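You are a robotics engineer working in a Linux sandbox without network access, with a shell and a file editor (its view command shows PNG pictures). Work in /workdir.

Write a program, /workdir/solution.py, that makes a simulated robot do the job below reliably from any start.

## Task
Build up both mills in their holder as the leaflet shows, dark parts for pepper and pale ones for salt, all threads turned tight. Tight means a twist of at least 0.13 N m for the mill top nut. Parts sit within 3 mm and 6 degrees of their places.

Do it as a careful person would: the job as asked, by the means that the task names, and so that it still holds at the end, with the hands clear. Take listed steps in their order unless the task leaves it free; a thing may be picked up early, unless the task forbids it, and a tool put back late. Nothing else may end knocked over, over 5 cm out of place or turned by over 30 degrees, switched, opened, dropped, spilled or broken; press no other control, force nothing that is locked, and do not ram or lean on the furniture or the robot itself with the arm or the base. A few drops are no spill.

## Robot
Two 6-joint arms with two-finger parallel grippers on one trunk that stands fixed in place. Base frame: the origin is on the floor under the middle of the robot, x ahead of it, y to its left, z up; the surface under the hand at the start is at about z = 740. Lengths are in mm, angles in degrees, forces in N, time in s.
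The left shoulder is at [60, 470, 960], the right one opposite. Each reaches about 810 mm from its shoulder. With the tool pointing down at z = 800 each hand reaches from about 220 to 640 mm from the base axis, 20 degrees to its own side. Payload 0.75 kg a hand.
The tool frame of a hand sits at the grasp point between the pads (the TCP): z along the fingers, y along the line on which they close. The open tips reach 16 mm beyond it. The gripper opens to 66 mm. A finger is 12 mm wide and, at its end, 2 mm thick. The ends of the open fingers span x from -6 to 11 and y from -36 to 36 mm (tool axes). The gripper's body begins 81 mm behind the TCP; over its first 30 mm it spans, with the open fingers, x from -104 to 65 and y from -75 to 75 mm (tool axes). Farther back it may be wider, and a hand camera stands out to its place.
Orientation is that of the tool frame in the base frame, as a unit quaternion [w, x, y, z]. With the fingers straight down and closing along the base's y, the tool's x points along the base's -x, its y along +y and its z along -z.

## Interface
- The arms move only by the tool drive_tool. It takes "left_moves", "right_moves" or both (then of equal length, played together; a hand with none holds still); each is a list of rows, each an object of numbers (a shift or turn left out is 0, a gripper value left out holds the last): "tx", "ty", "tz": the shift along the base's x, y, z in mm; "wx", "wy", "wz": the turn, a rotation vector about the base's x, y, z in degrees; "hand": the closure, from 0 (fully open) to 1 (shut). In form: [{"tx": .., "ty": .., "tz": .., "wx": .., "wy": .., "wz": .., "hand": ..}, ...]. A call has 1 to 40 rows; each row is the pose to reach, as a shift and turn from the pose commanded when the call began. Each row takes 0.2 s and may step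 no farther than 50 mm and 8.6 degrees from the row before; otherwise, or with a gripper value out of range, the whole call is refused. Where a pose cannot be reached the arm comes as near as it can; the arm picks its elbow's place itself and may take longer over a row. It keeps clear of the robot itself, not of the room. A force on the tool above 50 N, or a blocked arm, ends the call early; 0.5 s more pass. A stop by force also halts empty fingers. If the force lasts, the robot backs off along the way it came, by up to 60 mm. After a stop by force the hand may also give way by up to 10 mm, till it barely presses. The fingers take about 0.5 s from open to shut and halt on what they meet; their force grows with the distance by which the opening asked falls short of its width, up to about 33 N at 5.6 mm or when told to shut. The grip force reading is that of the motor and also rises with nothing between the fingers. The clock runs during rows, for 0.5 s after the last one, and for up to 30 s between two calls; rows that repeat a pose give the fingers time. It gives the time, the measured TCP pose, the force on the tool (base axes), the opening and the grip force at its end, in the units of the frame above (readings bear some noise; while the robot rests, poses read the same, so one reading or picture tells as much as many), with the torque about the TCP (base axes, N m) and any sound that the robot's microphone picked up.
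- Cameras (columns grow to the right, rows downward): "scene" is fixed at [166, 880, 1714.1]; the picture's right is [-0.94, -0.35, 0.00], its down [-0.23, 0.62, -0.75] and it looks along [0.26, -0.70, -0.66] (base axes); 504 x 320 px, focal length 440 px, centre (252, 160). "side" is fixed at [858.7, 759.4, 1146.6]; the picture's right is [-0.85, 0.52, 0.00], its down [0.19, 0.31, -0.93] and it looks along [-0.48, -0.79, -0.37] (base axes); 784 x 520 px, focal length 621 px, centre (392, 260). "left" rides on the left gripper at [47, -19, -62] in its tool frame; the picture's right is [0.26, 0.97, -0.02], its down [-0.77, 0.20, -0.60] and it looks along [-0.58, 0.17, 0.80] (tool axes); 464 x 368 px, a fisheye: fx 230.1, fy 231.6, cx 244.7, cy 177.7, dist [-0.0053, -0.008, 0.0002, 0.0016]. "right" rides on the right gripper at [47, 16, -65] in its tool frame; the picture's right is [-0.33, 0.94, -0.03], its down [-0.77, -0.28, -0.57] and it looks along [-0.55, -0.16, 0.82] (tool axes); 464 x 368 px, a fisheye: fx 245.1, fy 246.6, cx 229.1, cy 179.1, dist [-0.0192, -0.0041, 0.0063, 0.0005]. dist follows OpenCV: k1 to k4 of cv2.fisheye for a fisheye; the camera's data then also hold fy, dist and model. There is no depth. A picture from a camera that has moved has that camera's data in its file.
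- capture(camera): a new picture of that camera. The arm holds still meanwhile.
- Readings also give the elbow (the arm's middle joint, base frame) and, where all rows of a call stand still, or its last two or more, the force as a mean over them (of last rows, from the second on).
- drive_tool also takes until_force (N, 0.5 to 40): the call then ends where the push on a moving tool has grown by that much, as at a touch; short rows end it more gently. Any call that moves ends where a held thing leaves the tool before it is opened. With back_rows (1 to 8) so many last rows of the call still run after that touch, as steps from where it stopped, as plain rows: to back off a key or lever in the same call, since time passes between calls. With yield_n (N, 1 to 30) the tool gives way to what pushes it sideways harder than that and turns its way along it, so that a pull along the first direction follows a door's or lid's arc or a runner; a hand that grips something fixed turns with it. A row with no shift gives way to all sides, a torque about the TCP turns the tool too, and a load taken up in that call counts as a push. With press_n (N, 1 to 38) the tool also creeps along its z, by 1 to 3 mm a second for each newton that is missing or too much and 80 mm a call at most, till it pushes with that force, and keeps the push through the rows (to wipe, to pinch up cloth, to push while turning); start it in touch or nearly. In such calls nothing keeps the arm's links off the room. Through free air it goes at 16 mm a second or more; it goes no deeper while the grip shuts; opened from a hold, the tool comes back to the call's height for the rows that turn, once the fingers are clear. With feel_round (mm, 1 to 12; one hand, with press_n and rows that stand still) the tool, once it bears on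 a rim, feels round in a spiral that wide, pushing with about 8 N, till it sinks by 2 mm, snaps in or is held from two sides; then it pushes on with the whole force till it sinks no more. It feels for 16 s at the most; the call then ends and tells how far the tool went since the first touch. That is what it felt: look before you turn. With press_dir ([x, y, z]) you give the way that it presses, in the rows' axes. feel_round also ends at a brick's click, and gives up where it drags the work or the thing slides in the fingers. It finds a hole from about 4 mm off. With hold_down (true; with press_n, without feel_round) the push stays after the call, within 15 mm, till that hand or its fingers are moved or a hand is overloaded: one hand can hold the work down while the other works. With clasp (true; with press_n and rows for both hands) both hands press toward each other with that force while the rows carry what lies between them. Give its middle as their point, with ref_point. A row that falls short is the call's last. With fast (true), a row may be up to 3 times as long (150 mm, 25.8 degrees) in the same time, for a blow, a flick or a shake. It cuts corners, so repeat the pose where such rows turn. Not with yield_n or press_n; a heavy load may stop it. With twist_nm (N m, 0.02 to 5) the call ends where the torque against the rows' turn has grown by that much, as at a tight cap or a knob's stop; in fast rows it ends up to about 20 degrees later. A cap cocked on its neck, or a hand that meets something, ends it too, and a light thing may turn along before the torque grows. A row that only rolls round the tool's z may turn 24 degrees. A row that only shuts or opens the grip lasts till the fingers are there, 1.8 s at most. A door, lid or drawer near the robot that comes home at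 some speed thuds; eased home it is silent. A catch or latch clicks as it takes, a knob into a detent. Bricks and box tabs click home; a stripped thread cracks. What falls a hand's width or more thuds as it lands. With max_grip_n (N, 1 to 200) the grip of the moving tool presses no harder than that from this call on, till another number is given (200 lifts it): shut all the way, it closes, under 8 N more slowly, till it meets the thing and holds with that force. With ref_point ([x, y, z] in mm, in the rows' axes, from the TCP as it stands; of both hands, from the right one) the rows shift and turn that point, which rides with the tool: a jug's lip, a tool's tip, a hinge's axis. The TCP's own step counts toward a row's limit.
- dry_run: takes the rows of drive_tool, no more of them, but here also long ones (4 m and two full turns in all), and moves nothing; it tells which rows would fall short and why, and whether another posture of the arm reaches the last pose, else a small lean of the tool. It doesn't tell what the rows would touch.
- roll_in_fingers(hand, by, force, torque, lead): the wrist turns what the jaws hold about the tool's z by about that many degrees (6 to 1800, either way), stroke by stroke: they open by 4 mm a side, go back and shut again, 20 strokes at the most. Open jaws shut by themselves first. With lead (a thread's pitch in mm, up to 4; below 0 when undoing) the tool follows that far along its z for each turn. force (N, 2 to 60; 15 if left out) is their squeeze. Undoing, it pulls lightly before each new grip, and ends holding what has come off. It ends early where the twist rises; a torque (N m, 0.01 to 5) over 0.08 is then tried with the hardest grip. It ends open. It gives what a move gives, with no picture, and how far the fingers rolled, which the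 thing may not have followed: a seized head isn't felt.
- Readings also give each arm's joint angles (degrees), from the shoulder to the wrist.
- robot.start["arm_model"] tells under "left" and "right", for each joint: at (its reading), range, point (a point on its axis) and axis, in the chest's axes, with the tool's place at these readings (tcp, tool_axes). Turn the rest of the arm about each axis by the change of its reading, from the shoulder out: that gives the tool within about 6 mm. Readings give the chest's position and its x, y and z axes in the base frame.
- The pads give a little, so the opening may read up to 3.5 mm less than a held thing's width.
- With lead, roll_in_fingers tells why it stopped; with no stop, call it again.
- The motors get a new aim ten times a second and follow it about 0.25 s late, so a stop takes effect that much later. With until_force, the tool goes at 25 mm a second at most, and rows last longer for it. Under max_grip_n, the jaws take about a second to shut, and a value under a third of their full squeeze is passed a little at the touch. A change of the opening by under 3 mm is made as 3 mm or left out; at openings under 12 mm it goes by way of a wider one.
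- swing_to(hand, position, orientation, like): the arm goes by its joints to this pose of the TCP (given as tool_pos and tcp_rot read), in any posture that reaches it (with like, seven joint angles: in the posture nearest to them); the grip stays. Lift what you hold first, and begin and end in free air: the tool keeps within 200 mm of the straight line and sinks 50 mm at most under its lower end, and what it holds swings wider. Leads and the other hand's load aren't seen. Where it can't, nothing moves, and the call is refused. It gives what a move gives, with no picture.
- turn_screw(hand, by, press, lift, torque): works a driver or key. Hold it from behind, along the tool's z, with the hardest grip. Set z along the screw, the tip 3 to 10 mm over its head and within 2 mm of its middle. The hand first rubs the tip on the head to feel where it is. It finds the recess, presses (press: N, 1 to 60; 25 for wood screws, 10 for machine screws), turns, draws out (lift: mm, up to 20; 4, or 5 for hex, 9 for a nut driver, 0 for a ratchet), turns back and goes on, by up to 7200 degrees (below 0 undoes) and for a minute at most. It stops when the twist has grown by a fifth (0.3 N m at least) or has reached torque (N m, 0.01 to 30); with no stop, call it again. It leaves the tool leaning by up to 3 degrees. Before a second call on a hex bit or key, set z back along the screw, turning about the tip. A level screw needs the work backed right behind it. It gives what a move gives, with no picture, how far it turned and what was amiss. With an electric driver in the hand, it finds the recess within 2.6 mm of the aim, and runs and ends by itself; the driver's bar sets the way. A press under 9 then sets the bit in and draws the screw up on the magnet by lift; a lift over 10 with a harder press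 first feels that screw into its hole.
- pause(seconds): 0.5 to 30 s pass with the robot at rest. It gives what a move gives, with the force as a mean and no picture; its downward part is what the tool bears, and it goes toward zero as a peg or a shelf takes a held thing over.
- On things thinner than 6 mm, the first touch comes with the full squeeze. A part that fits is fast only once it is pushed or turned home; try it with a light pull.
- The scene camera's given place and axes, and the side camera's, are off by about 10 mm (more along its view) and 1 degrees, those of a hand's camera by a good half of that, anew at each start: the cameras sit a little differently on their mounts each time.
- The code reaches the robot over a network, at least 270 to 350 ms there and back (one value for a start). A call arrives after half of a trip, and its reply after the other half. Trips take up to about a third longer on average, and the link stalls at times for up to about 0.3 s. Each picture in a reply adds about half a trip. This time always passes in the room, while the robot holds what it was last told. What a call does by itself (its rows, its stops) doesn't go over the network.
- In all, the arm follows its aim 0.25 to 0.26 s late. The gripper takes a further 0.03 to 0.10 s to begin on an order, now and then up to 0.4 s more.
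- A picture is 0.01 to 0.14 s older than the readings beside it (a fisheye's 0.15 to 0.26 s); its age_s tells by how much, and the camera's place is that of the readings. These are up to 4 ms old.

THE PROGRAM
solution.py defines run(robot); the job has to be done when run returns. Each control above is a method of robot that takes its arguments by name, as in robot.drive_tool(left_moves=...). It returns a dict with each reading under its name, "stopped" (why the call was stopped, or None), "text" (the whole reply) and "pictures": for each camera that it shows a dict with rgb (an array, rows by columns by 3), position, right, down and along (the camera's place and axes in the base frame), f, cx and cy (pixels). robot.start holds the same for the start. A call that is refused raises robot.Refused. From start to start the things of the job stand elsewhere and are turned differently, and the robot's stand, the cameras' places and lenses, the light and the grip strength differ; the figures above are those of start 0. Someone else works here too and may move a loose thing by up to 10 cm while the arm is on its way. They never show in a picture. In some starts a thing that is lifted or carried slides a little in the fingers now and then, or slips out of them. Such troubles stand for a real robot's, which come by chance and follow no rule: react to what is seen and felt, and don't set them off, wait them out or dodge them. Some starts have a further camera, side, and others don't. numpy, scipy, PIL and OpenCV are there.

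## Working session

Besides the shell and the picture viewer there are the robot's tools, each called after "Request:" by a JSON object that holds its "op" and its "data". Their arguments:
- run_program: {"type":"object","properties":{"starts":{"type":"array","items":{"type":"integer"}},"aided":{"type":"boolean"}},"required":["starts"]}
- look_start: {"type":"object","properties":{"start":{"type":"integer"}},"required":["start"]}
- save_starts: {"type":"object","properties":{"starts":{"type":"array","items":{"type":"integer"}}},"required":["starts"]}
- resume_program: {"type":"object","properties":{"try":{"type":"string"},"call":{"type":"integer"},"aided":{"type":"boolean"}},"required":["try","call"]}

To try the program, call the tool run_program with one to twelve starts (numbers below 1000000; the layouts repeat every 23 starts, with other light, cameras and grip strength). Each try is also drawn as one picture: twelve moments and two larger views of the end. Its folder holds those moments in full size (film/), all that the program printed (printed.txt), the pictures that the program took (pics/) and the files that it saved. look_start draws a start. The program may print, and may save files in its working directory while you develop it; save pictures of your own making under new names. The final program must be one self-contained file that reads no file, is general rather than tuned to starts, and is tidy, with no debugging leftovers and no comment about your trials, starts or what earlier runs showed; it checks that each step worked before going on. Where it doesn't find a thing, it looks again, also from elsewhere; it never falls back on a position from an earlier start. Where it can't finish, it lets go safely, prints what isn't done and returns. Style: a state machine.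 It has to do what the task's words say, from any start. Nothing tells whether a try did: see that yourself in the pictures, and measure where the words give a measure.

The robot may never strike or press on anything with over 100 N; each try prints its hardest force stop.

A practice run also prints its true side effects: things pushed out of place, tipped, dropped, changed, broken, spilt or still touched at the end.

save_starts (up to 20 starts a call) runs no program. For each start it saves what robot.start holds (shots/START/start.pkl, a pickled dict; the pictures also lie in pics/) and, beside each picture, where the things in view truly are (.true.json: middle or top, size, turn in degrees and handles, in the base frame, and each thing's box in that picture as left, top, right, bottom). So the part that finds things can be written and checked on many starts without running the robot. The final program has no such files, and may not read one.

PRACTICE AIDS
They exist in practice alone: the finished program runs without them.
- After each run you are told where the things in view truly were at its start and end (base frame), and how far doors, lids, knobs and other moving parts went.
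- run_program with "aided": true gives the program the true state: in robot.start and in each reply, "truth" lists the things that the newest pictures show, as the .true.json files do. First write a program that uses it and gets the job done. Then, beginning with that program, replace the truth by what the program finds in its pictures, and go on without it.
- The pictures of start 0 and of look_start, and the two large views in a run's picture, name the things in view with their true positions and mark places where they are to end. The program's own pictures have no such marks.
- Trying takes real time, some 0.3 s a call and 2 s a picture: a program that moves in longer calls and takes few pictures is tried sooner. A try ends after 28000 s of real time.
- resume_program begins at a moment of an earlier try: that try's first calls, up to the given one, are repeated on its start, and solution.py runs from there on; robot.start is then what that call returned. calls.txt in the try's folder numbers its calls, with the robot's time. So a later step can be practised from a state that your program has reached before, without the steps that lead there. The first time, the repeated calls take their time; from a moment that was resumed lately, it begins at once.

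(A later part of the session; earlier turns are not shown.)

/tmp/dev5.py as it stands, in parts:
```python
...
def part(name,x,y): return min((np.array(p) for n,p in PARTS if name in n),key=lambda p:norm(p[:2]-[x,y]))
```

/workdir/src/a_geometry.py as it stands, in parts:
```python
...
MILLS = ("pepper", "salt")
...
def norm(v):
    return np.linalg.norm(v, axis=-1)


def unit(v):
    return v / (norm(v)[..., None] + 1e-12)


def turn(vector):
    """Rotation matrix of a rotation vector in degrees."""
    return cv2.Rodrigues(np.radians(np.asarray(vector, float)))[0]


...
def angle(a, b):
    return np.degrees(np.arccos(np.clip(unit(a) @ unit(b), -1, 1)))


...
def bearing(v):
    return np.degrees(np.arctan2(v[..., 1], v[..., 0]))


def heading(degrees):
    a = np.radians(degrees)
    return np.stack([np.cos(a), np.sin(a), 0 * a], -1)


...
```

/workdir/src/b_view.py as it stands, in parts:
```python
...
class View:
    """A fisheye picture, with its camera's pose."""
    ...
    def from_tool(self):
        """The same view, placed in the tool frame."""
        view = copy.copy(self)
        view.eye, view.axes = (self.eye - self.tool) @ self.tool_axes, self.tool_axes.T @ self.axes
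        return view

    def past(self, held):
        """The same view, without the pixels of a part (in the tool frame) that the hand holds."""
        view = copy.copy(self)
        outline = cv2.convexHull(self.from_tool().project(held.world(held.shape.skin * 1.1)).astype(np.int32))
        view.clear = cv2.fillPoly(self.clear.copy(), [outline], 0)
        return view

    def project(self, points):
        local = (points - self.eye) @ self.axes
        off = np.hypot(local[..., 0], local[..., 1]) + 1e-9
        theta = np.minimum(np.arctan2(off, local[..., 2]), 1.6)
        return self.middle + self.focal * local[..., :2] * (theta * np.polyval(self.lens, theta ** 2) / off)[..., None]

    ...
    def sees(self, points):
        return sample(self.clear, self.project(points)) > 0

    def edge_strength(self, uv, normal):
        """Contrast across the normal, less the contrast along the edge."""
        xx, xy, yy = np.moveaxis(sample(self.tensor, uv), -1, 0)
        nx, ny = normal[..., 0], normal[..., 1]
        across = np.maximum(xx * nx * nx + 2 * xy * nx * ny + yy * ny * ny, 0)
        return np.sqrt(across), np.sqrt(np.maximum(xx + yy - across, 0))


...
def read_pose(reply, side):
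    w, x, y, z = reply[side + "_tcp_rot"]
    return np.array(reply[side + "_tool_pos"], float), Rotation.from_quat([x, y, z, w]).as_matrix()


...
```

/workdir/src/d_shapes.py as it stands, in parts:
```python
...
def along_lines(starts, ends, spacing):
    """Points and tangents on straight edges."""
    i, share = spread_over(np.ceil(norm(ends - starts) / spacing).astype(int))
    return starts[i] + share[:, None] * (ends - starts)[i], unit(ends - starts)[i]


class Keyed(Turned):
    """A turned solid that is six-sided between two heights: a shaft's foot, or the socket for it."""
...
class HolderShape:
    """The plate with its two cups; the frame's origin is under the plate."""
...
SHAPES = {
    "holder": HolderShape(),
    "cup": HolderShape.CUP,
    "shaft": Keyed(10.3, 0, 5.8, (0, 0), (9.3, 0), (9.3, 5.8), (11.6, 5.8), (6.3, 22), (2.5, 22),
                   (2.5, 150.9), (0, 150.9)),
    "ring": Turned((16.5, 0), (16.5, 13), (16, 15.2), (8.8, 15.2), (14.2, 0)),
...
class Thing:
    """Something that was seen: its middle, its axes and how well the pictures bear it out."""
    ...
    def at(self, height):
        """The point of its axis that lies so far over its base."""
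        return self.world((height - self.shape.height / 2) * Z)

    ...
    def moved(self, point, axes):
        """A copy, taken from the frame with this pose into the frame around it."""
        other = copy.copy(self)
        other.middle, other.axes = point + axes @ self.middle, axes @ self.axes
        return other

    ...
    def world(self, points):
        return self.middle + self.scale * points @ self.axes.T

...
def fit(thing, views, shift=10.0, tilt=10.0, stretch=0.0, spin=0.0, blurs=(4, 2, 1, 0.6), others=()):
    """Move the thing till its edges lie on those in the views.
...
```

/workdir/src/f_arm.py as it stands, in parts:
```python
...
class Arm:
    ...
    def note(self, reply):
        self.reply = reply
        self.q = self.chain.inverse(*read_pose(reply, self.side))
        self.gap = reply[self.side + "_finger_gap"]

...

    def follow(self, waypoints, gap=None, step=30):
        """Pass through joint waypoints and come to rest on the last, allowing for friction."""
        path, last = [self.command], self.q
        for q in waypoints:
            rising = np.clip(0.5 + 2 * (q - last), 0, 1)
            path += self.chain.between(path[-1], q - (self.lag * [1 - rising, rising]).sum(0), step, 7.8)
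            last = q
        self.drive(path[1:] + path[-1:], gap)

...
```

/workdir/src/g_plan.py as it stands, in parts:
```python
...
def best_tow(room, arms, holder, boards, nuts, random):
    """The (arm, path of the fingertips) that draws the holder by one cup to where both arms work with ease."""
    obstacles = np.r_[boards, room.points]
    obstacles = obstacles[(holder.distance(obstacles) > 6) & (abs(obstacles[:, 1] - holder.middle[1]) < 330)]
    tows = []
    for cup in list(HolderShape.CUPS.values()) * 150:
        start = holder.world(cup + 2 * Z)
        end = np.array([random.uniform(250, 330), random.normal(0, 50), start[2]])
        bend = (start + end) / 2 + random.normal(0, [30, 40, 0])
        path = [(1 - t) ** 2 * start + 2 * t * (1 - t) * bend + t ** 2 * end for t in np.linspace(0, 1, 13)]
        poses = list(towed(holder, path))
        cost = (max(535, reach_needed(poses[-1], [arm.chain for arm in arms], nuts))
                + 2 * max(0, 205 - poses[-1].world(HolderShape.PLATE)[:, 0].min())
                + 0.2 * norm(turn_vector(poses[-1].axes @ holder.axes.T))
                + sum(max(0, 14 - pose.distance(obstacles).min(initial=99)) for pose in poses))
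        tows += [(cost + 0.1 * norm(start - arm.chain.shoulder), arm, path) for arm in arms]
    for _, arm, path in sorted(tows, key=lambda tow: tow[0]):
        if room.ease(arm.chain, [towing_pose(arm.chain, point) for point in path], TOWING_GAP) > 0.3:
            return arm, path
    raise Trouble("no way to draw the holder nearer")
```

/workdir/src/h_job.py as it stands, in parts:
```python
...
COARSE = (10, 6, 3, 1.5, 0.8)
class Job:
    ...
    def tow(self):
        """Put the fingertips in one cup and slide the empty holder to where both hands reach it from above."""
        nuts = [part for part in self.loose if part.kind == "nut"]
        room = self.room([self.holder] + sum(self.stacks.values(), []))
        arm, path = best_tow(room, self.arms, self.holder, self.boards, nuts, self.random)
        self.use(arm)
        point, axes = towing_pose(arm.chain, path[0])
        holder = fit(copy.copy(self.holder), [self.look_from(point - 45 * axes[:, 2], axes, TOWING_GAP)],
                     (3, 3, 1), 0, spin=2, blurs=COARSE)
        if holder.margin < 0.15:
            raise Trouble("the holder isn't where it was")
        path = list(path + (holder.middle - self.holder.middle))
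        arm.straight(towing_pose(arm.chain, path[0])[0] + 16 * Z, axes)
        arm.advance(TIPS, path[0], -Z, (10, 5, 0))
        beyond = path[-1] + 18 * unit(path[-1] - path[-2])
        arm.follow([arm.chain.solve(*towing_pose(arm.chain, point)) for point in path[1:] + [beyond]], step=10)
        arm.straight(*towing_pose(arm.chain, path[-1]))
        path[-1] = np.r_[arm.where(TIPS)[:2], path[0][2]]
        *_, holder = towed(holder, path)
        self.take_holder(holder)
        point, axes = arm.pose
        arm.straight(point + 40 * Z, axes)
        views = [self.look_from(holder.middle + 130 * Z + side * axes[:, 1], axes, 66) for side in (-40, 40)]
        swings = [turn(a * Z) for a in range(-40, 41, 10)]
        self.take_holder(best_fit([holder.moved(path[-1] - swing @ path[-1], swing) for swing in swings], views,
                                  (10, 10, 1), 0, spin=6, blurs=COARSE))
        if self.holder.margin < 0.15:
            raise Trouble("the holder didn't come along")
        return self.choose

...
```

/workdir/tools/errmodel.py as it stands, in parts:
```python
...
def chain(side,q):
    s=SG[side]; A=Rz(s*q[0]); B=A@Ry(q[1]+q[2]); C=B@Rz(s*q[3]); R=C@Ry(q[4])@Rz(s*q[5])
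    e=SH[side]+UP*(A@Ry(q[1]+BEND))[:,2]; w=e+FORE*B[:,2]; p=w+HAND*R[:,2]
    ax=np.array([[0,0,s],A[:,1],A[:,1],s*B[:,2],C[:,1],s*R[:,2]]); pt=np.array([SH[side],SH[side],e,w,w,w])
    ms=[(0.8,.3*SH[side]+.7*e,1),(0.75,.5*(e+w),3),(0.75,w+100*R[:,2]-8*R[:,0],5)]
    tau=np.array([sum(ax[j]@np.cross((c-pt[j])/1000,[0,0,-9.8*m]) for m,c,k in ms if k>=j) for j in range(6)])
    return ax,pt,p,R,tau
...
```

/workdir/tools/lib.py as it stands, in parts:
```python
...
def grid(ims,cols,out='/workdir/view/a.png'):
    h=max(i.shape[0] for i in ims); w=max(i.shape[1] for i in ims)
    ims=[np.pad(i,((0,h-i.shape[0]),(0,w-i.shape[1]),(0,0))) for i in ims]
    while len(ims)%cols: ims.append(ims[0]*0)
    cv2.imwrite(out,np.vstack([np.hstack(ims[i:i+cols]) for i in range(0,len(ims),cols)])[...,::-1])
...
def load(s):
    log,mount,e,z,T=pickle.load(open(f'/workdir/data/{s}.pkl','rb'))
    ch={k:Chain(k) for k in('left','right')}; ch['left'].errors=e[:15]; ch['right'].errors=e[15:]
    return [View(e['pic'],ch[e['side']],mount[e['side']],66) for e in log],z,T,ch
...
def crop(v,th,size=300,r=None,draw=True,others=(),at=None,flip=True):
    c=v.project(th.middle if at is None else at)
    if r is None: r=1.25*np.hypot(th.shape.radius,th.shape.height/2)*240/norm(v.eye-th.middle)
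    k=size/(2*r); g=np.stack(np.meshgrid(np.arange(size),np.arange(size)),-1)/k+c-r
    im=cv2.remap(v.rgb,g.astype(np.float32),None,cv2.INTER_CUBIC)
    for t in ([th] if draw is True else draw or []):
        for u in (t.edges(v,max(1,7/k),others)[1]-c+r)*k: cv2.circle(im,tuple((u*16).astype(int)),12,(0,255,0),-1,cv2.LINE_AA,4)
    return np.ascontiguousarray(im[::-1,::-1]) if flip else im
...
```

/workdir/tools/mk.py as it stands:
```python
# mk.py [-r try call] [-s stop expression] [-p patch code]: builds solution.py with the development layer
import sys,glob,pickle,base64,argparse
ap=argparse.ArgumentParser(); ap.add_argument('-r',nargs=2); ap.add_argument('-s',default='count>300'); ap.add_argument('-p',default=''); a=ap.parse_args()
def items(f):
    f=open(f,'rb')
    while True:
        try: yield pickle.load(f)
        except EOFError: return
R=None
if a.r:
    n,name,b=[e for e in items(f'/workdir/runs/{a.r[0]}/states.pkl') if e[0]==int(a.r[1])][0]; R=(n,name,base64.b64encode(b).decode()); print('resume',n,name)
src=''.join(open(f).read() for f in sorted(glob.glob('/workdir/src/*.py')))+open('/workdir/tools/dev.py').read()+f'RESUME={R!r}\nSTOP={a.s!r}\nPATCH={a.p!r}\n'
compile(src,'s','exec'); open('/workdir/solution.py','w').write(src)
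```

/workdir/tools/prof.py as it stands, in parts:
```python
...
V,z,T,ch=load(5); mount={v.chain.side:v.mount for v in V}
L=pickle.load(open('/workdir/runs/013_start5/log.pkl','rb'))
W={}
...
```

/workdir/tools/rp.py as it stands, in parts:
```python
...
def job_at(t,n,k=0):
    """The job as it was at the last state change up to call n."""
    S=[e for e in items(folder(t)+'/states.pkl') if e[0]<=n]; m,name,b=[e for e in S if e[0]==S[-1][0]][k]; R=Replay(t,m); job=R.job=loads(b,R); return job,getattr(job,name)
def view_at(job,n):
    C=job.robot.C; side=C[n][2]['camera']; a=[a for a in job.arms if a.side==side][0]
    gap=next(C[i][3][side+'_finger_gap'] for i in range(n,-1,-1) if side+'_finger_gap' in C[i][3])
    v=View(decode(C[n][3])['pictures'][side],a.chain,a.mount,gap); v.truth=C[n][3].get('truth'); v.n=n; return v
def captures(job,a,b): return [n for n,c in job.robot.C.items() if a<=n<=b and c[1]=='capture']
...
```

```bash
cd /workdir && cat $(ls -d runs/* | tail -1)/dev.txt | tr -s ' ' | cut -c1-230 | head -90
```

```text
0 0s start 0
4 4s survey 0
66 92s choose 0
66 92s tow 0
 fit 69 tow holder [508.8 -60.2 731.8] moved [ 0.4 1.1 -0.6] tilt 0.0 m 0.23 true-fit [ 3.2 2.2 14.2] tilt 0 dyaw 1
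 adv 73 True (-0.1 -1.7 8.3) (-0.1 0.4 4.5) (-0.0 0.6 1.5)
 fit 81 tow holder [350.3 39.3 732.2] moved [50.3 55.5 0.4] tilt 0.0 m 0.03 true-fit [ 112.7 -118.3 13.8] tilt 0 dyaw 3
Traceback (most recent call last):
 File "solution.py", line 1360, in run
 state=job.step(state) if hasattr(job,'step') else state()
 ~~~~~^^
 File "solution.py", line 1167, in tow
 raise Trouble("the holder didn't come along")
<run_path>.Trouble: the holder didn't come along
```

```bash
cd /workdir/tools && python3 - <<'E'
from rp import *
job,st=job_at('018_start5',66); C=job.robot.C
for n in range(69,78):
    _,name,kw,r=C[n]
    if name=='drive_tool':
        k=list(kw)[0]; s=k[:-6]; print(n,s,len(kw[k]),r[s+'_tool_pos'],r[s+'_joint angles'],round(angle(read_pose(r,s)[1][:,2],-Z)))
        if n in(74,75): print(np.array([list(x.values()) for x in kw[k]])[::3].T)
E
```

```text
70 right 4 [508.8, -9.6, 790.3] [45.3, 51.9, 0.0, 65.2, 2.7, 31.9, 1.2] 31
71 right 1 [508.9, -9.4, 783.2] [45.3, 52.9, 0.0, 64.5, 2.6, 32.0, 1.4] 31
72 right 1 [508.9, -7.3, 779.4] [45.4, 53.6, 0.0, 64.0, 2.5, 31.8, 1.6] 31
73 right 1 [509.0, -7.2, 776.4] [45.5, 54.0, 0.0, 63.9, 2.5, 31.5, 1.6] 31
74 right 20 [355.8, -22.2, 770.4] [55.8, 49.4, 0.0, 68.3, 2.4, 61.0, 1.4] 3
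[[  -7.   -29.9  -53.5  -75.2  -96.1 -117.8 -145. ]
 [  -2.2  -10.6  -18.9  -23.   -24.8  -22.4  -15.8]
 [   4.2   12.1    6.6   -0.6   -1.2    6.2    5.8]
 [  -1.7   -6.8  -11.5  -16.3  -20.2  -21.4  -21.8]
 [   1.8    6.9   11.3   15.6   18.9   19.4   18.7]
 [   0.5    1.9    3.1    4.6    6.2    8.1   10.6]]
75 right 16 [280.6, 58.0, 771.7] [66.7, 52.4, 0.0, 62.4, 2.3, 57.8, 1.5] 8
[[ -8.4 -25.5 -40.  -53.3 -65.  -74.5]
 [  4.   12.9  26.9  43.8  63.9  78.7]
 [ -0.  -11.6 -11.5 -11.4 -10.7  -2.4]
 [ -0.   -1.1  -1.1  -1.1   1.8   4.9]
 [ -0.    0.7   0.7   0.7  -1.   -2.7]
 [  1.    3.    5.1   7.2   9.1  10.4]]
76 right 3 [293.8, 44.3, 772.4] [64.8, 52.8, 0.0, 61.3, 2.4, 61.3, 1.3] 5
77 right 5 [292.9, 43.2, 807.6] [64.8, 49.8, 0.0, 60.0, 2.4, 66.3, 1.2] 5
```

```bash
cd /workdir && python3 - <<'E'
s=open('src/f_arm.py').read()
s=s.replace('''    def follow(self, waypoints, gap=None, step=30):
        """Pass through joint waypoints and come to rest on the last, allowing for friction."""''','''    def follow(self, waypoints, gap=None, step=30, resting=False):
        """Pass through joint waypoints, allowing for friction; a resting hand keeps bearing on what is under it."""''').replace("rising = np.clip(0.5 + 2 * (q - last), 0, 1)","rising = np.clip(0.5 + 2 * (q - last), resting, 1)")
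open('src/f_arm.py','w').write(s)
s=open('src/h_job.py').read()
s=s.replace("for point in path[1:] + [beyond]], step=10)","for point in path[1:] + [beyond]],\n                   step=10, resting=True)").replace("(10, 5, 0))","(10, 5, 1, -2))")
open('src/h_job.py','w').write(s)
s=open('src/g_plan.py').read()
s=s.replace("holder.world(cup + 2 * Z)","holder.world(cup - Z)")
open('src/g_plan.py','w').write(s)
E
python3 tools/mk.py -s 'count>34' -r 018_start5 66; cat > tools/log.sh <<'E'
#!/bin/bash
# log.sh [run pattern]: the development log of the last matching run, condensed
cat $(ls -d /workdir/runs/*$1 | tail -1)/dev.txt | tr -s ' ' | sed 's/\[ /[/g; s/ \]/]/g' | cut -c1-210
E
chmod +x tools/log.sh
```

```text
resume 66 choose
```

Request:
{"op": "resume_program", "data": {"try": "018_start5", "call": 66, "aided": true}}

```text
start 5: the program ran to its end; ended at 419 s after 239 calls; force stops 0; side effects: mills shaft pepper is still touched; picture: runs/019_start5/film.png
truly, at the start (base frame, mm): mill holder middle [512.0, -58.0, 746.0], turned -82.0 degrees; pepper grinder shaft middle [612.0, -284.0, 818.0], turned 159.0 degrees; pepper grinder ring middle [415.0, -412.0, 747.0], turned 97.0 degrees; mill spring middle [448.0, 342.0, 745.0], turned -91.0 degrees; pepper mill body middle [561.0, 306.0, 792.0], turned -24.0 degrees; shaft guide middle [434.0, 165.0, 748.0], turned -140.0 degrees; pepper mill head middle [552.0, -393.0, 757.0], turned 127.0 degrees; salt grinder shaft middle [622.0, 142.0, 818.0], turned -30.0 degrees; salt grinder ring middle [620.0, -202.0, 739.0], turned -46.0 degrees; mill spring middle [524.0, -289.0, 753.0], turned -73.0 degrees; salt mill body middle [504.0, -240.0, 792.0], turned 28.0 degrees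; shaft guide middle [635.0, 259.0, 748.0], turned -159.0 degrees; salt mill head middle [561.0, 173.0, 757.0], turned 160.0 degrees; mill top nut middle [564.0, 237.0, 749.0], turned -170.0 degrees; mill top nut middle [434.0, -246.0, 749.0], turned 71.0 degrees; parts board middle [542.0, 208.0, 742.0], turned -88.0 degrees
truly, at the end (base frame, mm): mill holder middle [351.0, -10.0, 746.0], turned -46.0 degrees; pepper grinder shaft middle [315.0, 25.0, 853.0], turned -168.0 degrees; pepper grinder ring middle [415.0, -412.0, 747.0], turned 97.0 degrees; mill spring middle [448.0, 342.0, 745.0], turned -91.0 degrees; pepper mill body middle [561.0, 306.0, 792.0], turned -24.0 degrees; shaft guide middle [434.0, 165.0, 748.0], turned -140.0 degrees; pepper mill head middle [552.0, -393.0, 757.0], turned 127.0 degrees; salt grinder shaft middle [622.0, 142.0, 818.0], turned -30.0 degrees; salt grinder ring middle [620.0, -202.0, 739.0], turned -46.0 degrees; mill spring middle [524.0, -289.0, 753.0], turned -73.0 degrees; salt mill body middle [504.0, -240.0, 792.0], turned 28.0 degrees; shaft guide middle [635.0, 259.0, 748.0], turned -159.0 degrees; salt mill head middle [561.0, 173.0, 757.0], turned 160.0 degrees; mill top nut middle [564.0, 237.0, 749.0], turned -170.0 degrees; mill top nut middle [434.0, -246.0, 749.0], turned 71.0 degrees; parts board middle [542.0, 208.0, 742.0], turned -88.0 degrees
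```

```bash
cd /workdir && tools/log.sh | head -80
```

```text
66 0s choose 0
66 0s tow 0
 fit 69 tow holder [507.7 -60.8 732.3] moved [-0.7 0.5 -0.] tilt 0.0 m 0.25 true-fit [4.3 2.8 13.7] tilt 0 dyaw 1
 adv 74 False (-0.3 -1.3 8.4) (-0.6 -0.9 4.4) (0.1 -0.4 3.9) (2.4 2.2 4.2)
 fit 82 tow holder [347. -12.8 732.2] moved [34.7 9.3 -0.1] tilt 0.0 m 0.34 true-fit [4. 2.8 13.8] tilt 0 dyaw 0
82 27s choose 0
82 27s pick 0 right pepper shaft pepper [607.7 -288.2 817.1] pitch 48 h 42 
 fit 87 pick shaft [607.3 -287.6 817.3] moved [-0.4 0.6 0.2] tilt 0.4 m 0.34 true-fit [4.7 3.6 0.7] tilt 0 dyaw -21
 adv 91 True (-6.8 -16.1 18.1) (-4.5 -9.7 9.8) (-3.1 -4.1 2.9) (0.3 0.1 0.5)
 fit 94 measure_held shaft [-21.7 0.3 -11.2] moved [-0.8 0. -0.6] tilt 1.2 m 0.23 true-fit [5.4 3.1 1.7] tilt 0 dyaw -2
94 40s aim 0 gap 5.1
 fit 99 measure_held shaft [-21.1 0.9 -10.7] moved [-0.4 0.5 -0.8] tilt 0.9 m 0.23 true-fit [4.8 2.1 1.8] tilt 2 dyaw 11
 fit 99 measure_mill cup [312.4 31.1 754.2] moved [-0.8 0.3 0.5] tilt 0.0 m 0.25 
99 49s lower 0
 fit 102 measure_held shaft [-21.5 0.5 -9.9] moved [0.9 -0. -0.3] tilt 0.6 m 0.22 true-fit [4.7 2.7 2.2] tilt 3 dyaw 2
 fit 102 lower cup [312.3 29.5 754.2] moved [-0.1 -1.6 -0.] tilt 0.0 m 0.26 
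 adv 108 False (1.0 1.1 14.0) (0.8 2.0 12.3) (1.1 2.5 11.4) (-1.2 0.8 6.3) (-1.1 1.1 5.2) (0.0 1.7 4.5)
109 57s aim 0 gap 5.1
 fit 113 measure_held shaft [-22. -0.2 -9.2] moved [1.1 -0.4 -0.1] tilt 1.2 m 0.22 true-fit [3.8 0.3 2.6] tilt 3 dyaw -3
 fit 113 measure_mill cup [312.4 30.5 754.2] moved [0.1 1. -0.] tilt 0.0 m 0.26 
113 62s lower 0
 fit 116 measure_held shaft [-22.3 -0.5 -8.5] moved [0.7 0. -0.2] tilt 0.4 m 0.24 true-fit [3.9 -0.3 2.2] tilt 2 dyaw -3
 fit 116 lower cup [312. 30. 754.2] moved [-0.4 -0.5 -0.] tilt 0.0 m 0.31 
 adv 122 False (1.9 1.5 14.5) (-0.1 0.5 12.1) (-0.1 0.6 10.5) (-0.2 0.9 6.4) (-0.4 1.0 5.0) (0.4 2.1 4.7)
123 71s aim 0 gap 5.1
 fit 127 measure_held shaft [-22.5 -0.5 -8.1] moved [0.4 0.1 -0.1] tilt 0.8 m 0.24 true-fit [3.4 -0.4 2.1] tilt 2 dyaw -2
 fit 127 measure_mill cup [312.4 31.1 754.3] moved [0.4 1.1 0.1] tilt 0.0 m 0.25 
127 76s lower 0
 fit 130 measure_held shaft [-22.8 -0.7 -7.7] moved [0.5 -0. -0.1] tilt 0.6 m 0.23 true-fit [3.7 -1.6 2.7] tilt 1 dyaw -1
 fit 130 lower cup [312. 30. 754.3] moved [-0.4 -1.1 -0.] tilt 0.0 m 0.31 
 adv 136 False (1.6 1.3 14.2) (1.7 1.5 12.4) (0.2 0.0 10.0) (-0.7 -0.9 4.9) (-0.5 -0.1 4.7) (0.1 1.6 4.7)
137 85s aim 0 gap 5.1
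 fit 141 measure_held shaft [-22.9 -0.7 -7.4] moved [0.3 0.2 -0.] tilt 0.6 m 0.25 true-fit [3.4 -1.5 2.7] tilt 1 dyaw -2
 fit 141 measure_mill cup [312.5 31.2 754.1] moved [0.5 1.2 -0.2] tilt 0.0 m 0.25 
141 90s lower 0
 fit 144 measure_held shaft [-23.2 -1. -7.] moved [0.6 -0.1 -0.1] tilt 0.5 m 0.23 true-fit [3. -2.3 2.6] tilt 1 dyaw -2
 fit 144 lower cup [312.2 30. 754.1] moved [-0.4 -1.2 -0.] tilt 0.0 m 0.30 
 adv 150 False (1.5 1.1 14.3) (0.7 2.1 13.4) (-0.1 1.0 10.4) (-1.1 0.6 6.4) (-1.3 0.5 4.8) (-0.8 1.6 4.9)
151 100s aim 0 gap 5.1
 fit 155 measure_held shaft [-23.3 -1. -6.8] moved [0.2 0.1 -0.] tilt 0.6 m 0.26 true-fit [3.5 -2.5 2.5] tilt 1 dyaw -2
 fit 155 measure_mill cup [312.4 31.1 754.5] moved [0.2 1.1 0.4] tilt 0.0 m 0.23 
155 104s lower 0
 fit 158 measure_held shaft [-23.5 -1.1 -6.4] moved [0.4 0. -0.1] tilt 0.0 m 0.21 true-fit [2.7 -2.8 2.3] tilt 0 dyaw -2
 fit 158 lower cup [311.9 29.7 754.5] moved [-0.5 -1.4 -0.] tilt 0.0 m 0.31 
 adv 164 False (2.0 1.7 13.8) (1.3 1.2 11.6) (-0.2 1.0 9.7) (-0.6 0.6 5.8) (-0.4 0.8 4.6) (0.0 1.8 4.6)
165 114s aim 0 gap 5.1
 fit 169 measure_held shaft [-23.5 -1.1 -6.4] moved [0. 0. -0.] tilt 0.6 m 0.25 true-fit [2.7 -2.9 2.4] tilt 0 dyaw -2
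 fit 169 measure_mill cup [312.4 30.8 754.5] moved [0.5 1.1 -0.] tilt 0.0 m 0.26 
169 118s lower 0
 fit 172 measure_held shaft [-23.8 -1.1 -5.9] moved [0.5 0.2 -0.1] tilt 0.4 m 0.22 true-fit [3.4 -3.3 2.9] tilt 0 dyaw -1
 fit 172 lower cup [312. 29.6 754.5] moved [-0.5 -1.2 -0.] tilt 0.0 m 0.32 
 adv 178 False (1.1 1.3 13.8) (1.3 2.1 12.5) (-0.4 0.4 8.3) (-0.8 0.2 5.1) (-0.4 0.7 4.4) (0.2 2.0 4.5)
179 128s aim 0 gap 5.1
 fit 183 measure_held shaft [-23.9 -1.2 -5.9] moved [0.1 -0. 0.] tilt 0.7 m 0.24 true-fit [3.2 -3.4 3.2] tilt 0 dyaw -1
 fit 183 measure_mill cup [312.2 31. 754.4] moved [0.2 1.3 -0.] tilt 0.0 m 0.24 
183 133s lower 0
 fit 186 measure_held shaft [-24.1 -1.2 -5.5] moved [0.4 0.1 -0.1] tilt 0.5 m 0.23 true-fit [3.8 -3.1 3.1] tilt 1 dyaw -1
 fit 186 lower cup [312.1 30. 754.4] moved [-0.1 -1. -0.] tilt 0.0 m 0.30 
 adv 192 False (0.8 0.1 13.3) (0.8 0.2 11.8) (0.2 0.6 9.1) (-0.2 0.7 5.8) (-0.1 0.9 4.4) (0.7 2.1 4.6)
193 142s aim 0 gap 5.1
 fit 197 measure_held shaft [-24.1 -1.3 -5.6] moved [0. -0. 0.] tilt 0.4 m 0.24 true-fit [3.1 -3.8 3.] tilt 0 dyaw -2
 fit 197 measure_mill cup [312.3 31.2 754.3] moved [0.2 1.2 -0.1] tilt 0.0 m 0.23 
197 146s lower 0
 fit 200 measure_held shaft [-24.3 -1.3 -5.2] moved [0.4 0.1 -0.1] tilt 0.3 m 0.22 true-fit [3.1 -4.6 2.6] tilt 1 dyaw -0
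 fit 200 lower cup [312.1 29.8 754.3] moved [-0.2 -1.4 -0.] tilt 0.0 m 0.31 
 adv 206 False (-0.1 0.5 13.2) (0.3 1.5 12.7) (0.1 1.5 10.5) (1.0 0.4 6.9) (1.5 0.5 4.6) (2.1 1.6 4.7)
207 156s aim 0 gap 5.1
 fit 211 measure_held shaft [-24.3 -1.4 -5.3] moved [-0.1 -0.1 0.] tilt 0.1 m 0.24 true-fit [3.4 -4.6 2.5] tilt 1 dyaw -2
 fit 211 measure_mill cup [312.3 31. 754.4] moved [0.2 1.2 0.] tilt 0.0 m 0.23 
211 160s lower 0
 fit 214 measure_held shaft [-24.5 -1.4 -4.9] moved [0.4 0.1 -0.] tilt 0.6 m 0.23 true-fit [3.4 -3.9 3.1] tilt 1 dyaw -1
 fit 214 lower cup [312.2 29.9 754.4] moved [-0.2 -1.1 -0.] tilt 0.0 m 0.31 
 adv 220 False (0.2 0.3 13.8) (-0.0 0.6 12.1) (0.3 0.4 9.4) (-0.2 0.7 6.4) (0.0 1.3 4.7) (0.7 2.1 4.5)
221 170s aim 0 gap 5.1
 fit 225 measure_held shaft [-24.3 -1.4 -5.1] moved [-0.3 -0.1 -0.] tilt 0.1 m 0.23 true-fit [3. -4.5 2.5] tilt 1 dyaw -1
 fit 225 measure_mill cup [312.4 31.2 754.3] moved [0.3 1.3 -0.1] tilt 0.0 m 0.23 
225 175s lower 0
 fit 228 measure_held shaft [-24.6 -1.2 -4.8] moved [0.3 0.3 -0.] tilt 0.5 m 0.21 true-fit [2.6 -4.4 3.] tilt 1 dyaw -1
 fit 228 lower cup [312. 29.9 754.3] moved [-0.5 -1.3 -0.] tilt 0.0 m 0.30 
 adv 234 False (0.6 1.8 14.4) (-0.1 0.6 11.1) (-0.1 0.6 10.1) (0.2 -0.4 5.6) (0.8 0.0 4.5) (1.3 1.2 4.7)
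```

```bash
cd /workdir/tools && cat > /tmp/v.py <<'E'
from rp import *
o=[]
for n,m in((94,94),(102,109),(228,235)):
    job,st=job_at('019_start5',m); v=view_at(job,n); h=job.grip.part.moved(v.tool,v.tool_axes)
    o+=[crop(v,h,460,200,draw=[h],at=v.eye+v.axes[:,2]),crop(v,h,460,70,draw=[h,job.stacks['pepper'][0]],at=h.at(8)),crop(v,h,460,70,draw=None,at=h.at(8))]
grid(o,3)
E
PYTHONPATH=. python3 /tmp/v.py
```

```text
Traceback (most recent call last):
  File "/tmp/v.py", line 1, in <module>
    from rp import *
  File "/workdir/tools/rp.py", line 2, in <module>
    from lib import *
  File "/workdir/tools/lib.py", line 3, in <module>
    for _f in sorted(glob.glob('/workdir/src/*.py')): exec(compile(open(_f).read(),_f,'exec'))
                                                      ~~~~^^^^^^^^^^^^^^^^^^^^^^^^^^^^^^^^^^^^
  File "/workdir/src/a_geometry.py", line 4, in <module>
    import cv2
ModuleNotFoundError: No module named 'cv2'
```

View /workdir/view/a.png

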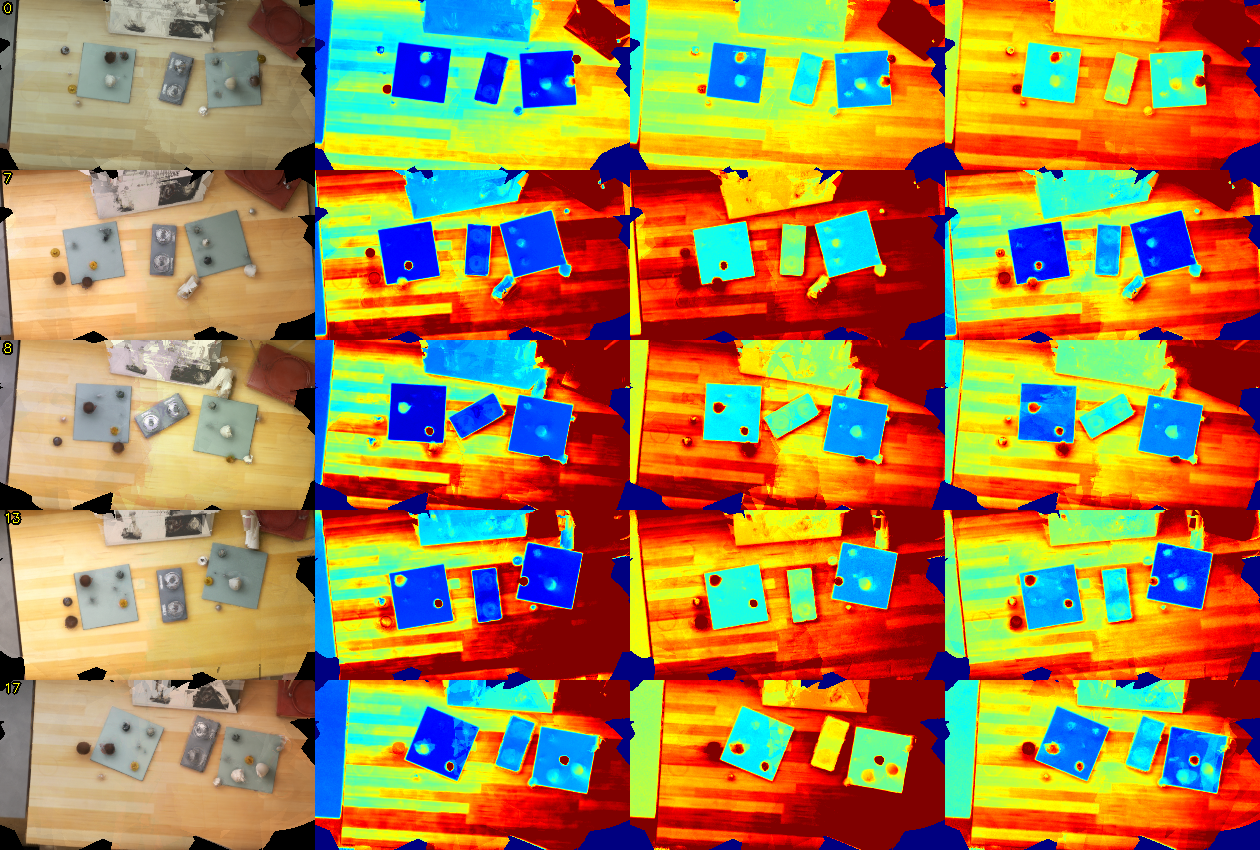

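```bash
cd /workdir/tools && cat > py <<'E'
#!/bin/bash
# runs a script from stdin with the replay tools loaded; a stale picture is removed first
rm -f /workdir/view/a.png; cd /workdir/tools; (echo "from rp import *"; cat) | OMP_NUM_THREADS=1 OPENBLAS_NUM_THREADS=1 python3 - "$@"
E
chmod +x py; ./py < /tmp/v.py
```

```text
(no output)
```

View /workdir/view/a.png

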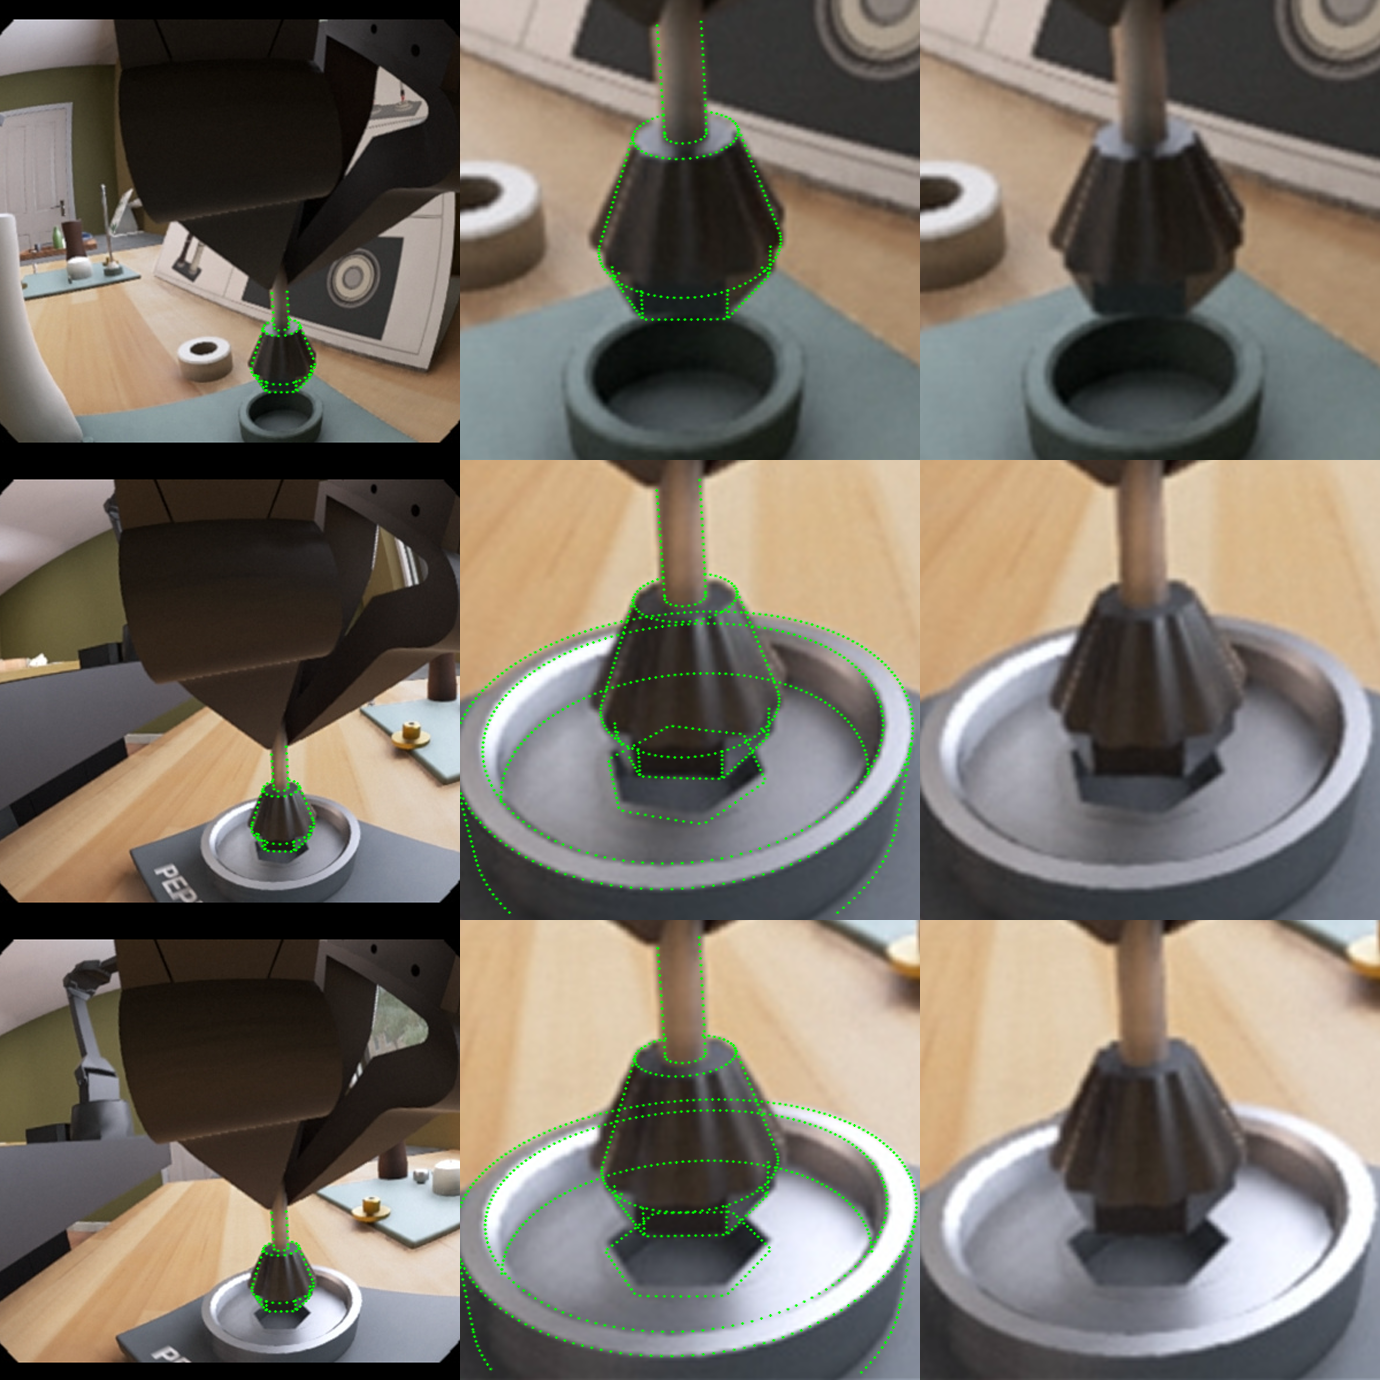

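```bash
cd /workdir/tools && cat >> lib.py <<'E'
def rz_map(pairs,rs,zs,hexa=False,px=3):
    """Mean edge strength of level rings (r, z over the base) for (thing, views) pairs."""
    tot=np.zeros((len(zs),len(rs))); cnt=tot+1e-6
    if hexa: c=heading(np.arange(30,360,60)); ring,tan=along_lines(c,np.roll(c,1,0),.13)
    else: ring=heading(np.arange(0,360,7.5)); tan=np.cross(Z,ring)
    for th,views in pairs:
        for v in views:
            L=ring*rs[:,None,None]+Z*(zs-th.shape.height/2)[:,None,None,None]; P=th.world(L); uv=v.project(P); n=unit(v.project(P+.1*tan@th.axes.T)-uv)[...,::-1]*[1,-1]
            a,b=v.edge_strength(uv,n); s=np.maximum(a-1.5*b,0); w=v.sees(P); a1=v.edge_strength(uv+n,n)[0]; a2=v.edge_strength(uv-n,n)[0]
            tot+=(w*s/(s+4)*np.clip((a-np.maximum(a1,a2))/(a+1)*5,0,1)).sum(-1); cnt+=w.sum(-1)
    m=np.float32(tot/cnt); pk=np.argwhere((m==cv2.dilate(m,np.ones((9,9))))&(m>.35*m.max())); pk=sorted(pk,key=lambda p:-m[tuple(p)])[:8]
    print([(round(float(rs[j]),1),round(float(zs[i]),1),round(float(m[i,j]),2)) for i,j in pk])
    im=cv2.resize(cv2.applyColorMap(np.uint8(m/m.max()*255),cv2.COLORMAP_INFERNO)[...,::-1].copy(),None,fx=px,fy=px,interpolation=0)
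    sec=(th.shape.section+[0,th.shape.height/2]-[rs[0],zs[0]])/(rs[1]-rs[0])*px+px/2
    cv2.polylines(im,[sec.astype(np.int32)],True,(0,255,0)); return im[::-1]
def closeups():
    V,z,T,ch=load(5); mount={v.chain.side:v.mount for v in V}; W={}
    for e in pickle.load(open('/workdir/runs/013_start5/log.pkl','rb')): W.setdefault((e['tag'],e['side']),[]).append(View(e['pic'],ch[e['side']],mount[e['side']],66))
    return V,W,z
E
./py <<'E'
V,W,z=closeups(); F=pickle.load(open('/workdir/data/found5.pkl','rb')); H=Thing(*F[0][:3],1.045); w=W['holder','right']
pairs=[(fit(Thing('cup',H.world(c),H.axes,1.045),w,3,0),w) for c in HolderShape.CUPS.values()]
job,st=job_at('019_start5',235); w=[view_at(job,n) for n in captures(job,78,82)]
for m in MILLS:
    c=copy.copy(job.stacks[m][0]); c.scale=1.045; pairs.append((fit(c,w,2,0),w)); print(c.middle-job.table*Z)
w=[view_at(job,n).past(job.grip.part) for n in captures(job,95,116)]; c=job.stacks['pepper'][0]; print(c.scale); c.scale=1.045; pairs.append((fit(c,w,2,0),w)); print(c.middle-job.table*Z)
grid([rz_map(pairs,np.arange(20,34,.15),np.arange(-3,19,.15)),rz_map(pairs,np.arange(7,15,.15),np.arange(-3,19,.15),True)],2)
E
```

```text
[312.9  30.1  22.7]
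[388.2 -48.4  22.9]
1.0448138766860002
[312.2  30.2  22.4]
[(30.6, 14.5, 0.3), (26.9, 15.7, 0.22), (25.4, 7.2, 0.2), (26.9, 14.5, 0.2), (25.2, 12.9, 0.18), (24.9, 14.2, 0.18), (25.1, 8.7, 0.16), (27.0, 12.0, 0.15)]
[(11.1, 7.0, 0.31), (10.9, 8.5, 0.26)]
```

View /workdir/view/a.png

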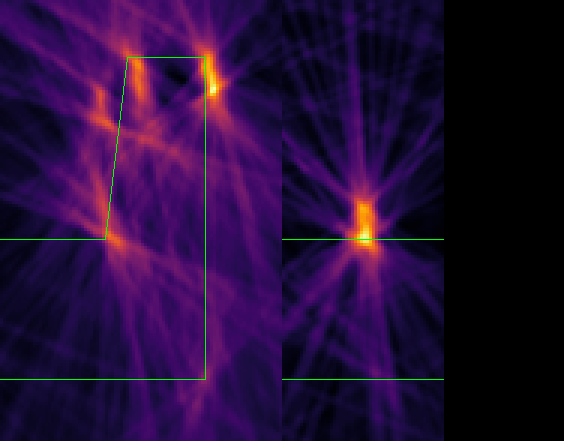

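```bash
cd /workdir/tools && ./py <<'E'
SHAPES['cup']=Keyed(11,7.2,7.2,(30.4,0),(30.4,14.5),(26.9,14.5),(25.1,12.8),(25.1,7.2),(0,7.2),(0,0))
V,W,z=closeups(); F=pickle.load(open('/workdir/data/found5.pkl','rb')); H=Thing(*F[0][:3],1.045); w=W['holder','right']
pairs=[(fit(Thing('cup',H.world(c),H.axes,1.045),w,3,0),w) for c in HolderShape.CUPS.values()]; print([(p[0].floor-z,p[0].margin) for p in pairs],norm(pairs[0][0].middle-pairs[1][0].middle)/1.045)
job,st=job_at('019_start5',235); w=[view_at(job,n) for n in captures(job,78,82)]
for m in MILLS:
    c=copy.copy(job.stacks[m][0]); c.scale=1.045; pairs.append((fit(c,w,2,0),w)); print(c.at(0)-job.table*Z,c.margin)
for a,b in((95,99),(100,102),(109,113),(114,116),(95,116)):
    w=[view_at(job,n).past(job.grip.part) for n in captures(job,a,b)]; c=copy.copy(job.stacks['pepper'][0]); fit(c,w,2,0); print(c.at(0)-job.table*Z,c.margin)
pairs.append((c,w)); print(job.table)
o=[rz_map(pairs,np.arange(20,34,.15),np.arange(-3,19,.15)),rz_map(pairs,np.arange(7,15,.15),np.arange(-3,19,.15),True)]
# the shaft in the hand, placed by the arm's pose at the grip
j0,_=job_at('019_start5',82,1); w=[view_at(job,n) for n in captures(job,82,87)]; p=fit(copy.copy(j0.part),w,(3,3,2),0,blurs=COARSE); print('shaft base',p.floor-job.table)
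a=j0.arm; a.note(job.robot.C[92][3]); P,A=a.pose; h=p.moved(-A.T@P,A.T); print(h.at(42)); h.axes=h.axes@turn((159-bearing(p.axes[:,0]))*Z); h.buried=-99
w=[view_at(job,n).from_tool() for n in captures(job,93,102)]; fit(h,w,(0,2,0),0,spin=3); print(h.at(42))
o+=[rz_map([(h,w)],np.arange(0,15,.15),np.arange(-3,25,.15)),rz_map([(h,w)],np.arange(7,15,.15),np.arange(-3,25,.15),True),crop(w[0],h,560,45,at=h.at(12))]
grid([np.hstack([np.pad(i,((0,600-len(i)),(0,0),(0,0))) for i in o])],1)
E
```

```text
[(np.float64(13.881022295861953), np.float64(0.34875495203520046)), (np.float64(13.741015359306175), np.float64(0.338347905470906))] 104.57581351153296
[313.1  30.3  14.7] 0.39799600629073867
[388.4 -48.4  14.9] 0.3757105530687054
[312.3  30.9  15. ] 0.47524020129268435
[312.2  30.6  14.7] 0.46269014131495845
[312.5  30.7  14.9] 0.3996945401084231
[312.2  30.9  15. ] 0.4817997555022856
[312.3  30.8  14.9] 0.4221513769946126
731.7463957518494
[(30.5, 14.4, 0.4), (26.9, 14.5, 0.26), (25.1, 12.9, 0.26), (25.2, 7.2, 0.23), (27.0, 12.0, 0.15), (27.8, 11.5, 0.15)]
[(11.1, 7.0, 0.5)]
shaft base 6.602053008908797
[ 3.6  0.5 12. ]
[ 2.8  0.6 12.9]
[(5.8, 21.0, 0.31), (0.0, 18.0, 0.25), (12.2, 7.6, 0.13), (11.1, 3.1, 0.11), (9.2, 0.3, 0.11)]
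[(10.6, 0.6, 0.22), (7.0, 20.8, 0.16), (12.0, 2.2, 0.12), (13.0, 6.4, 0.1), (13.5, 7.3, 0.09), (14.5, 5.4, 0.08), (14.4, 9.1, 0.08)]
```

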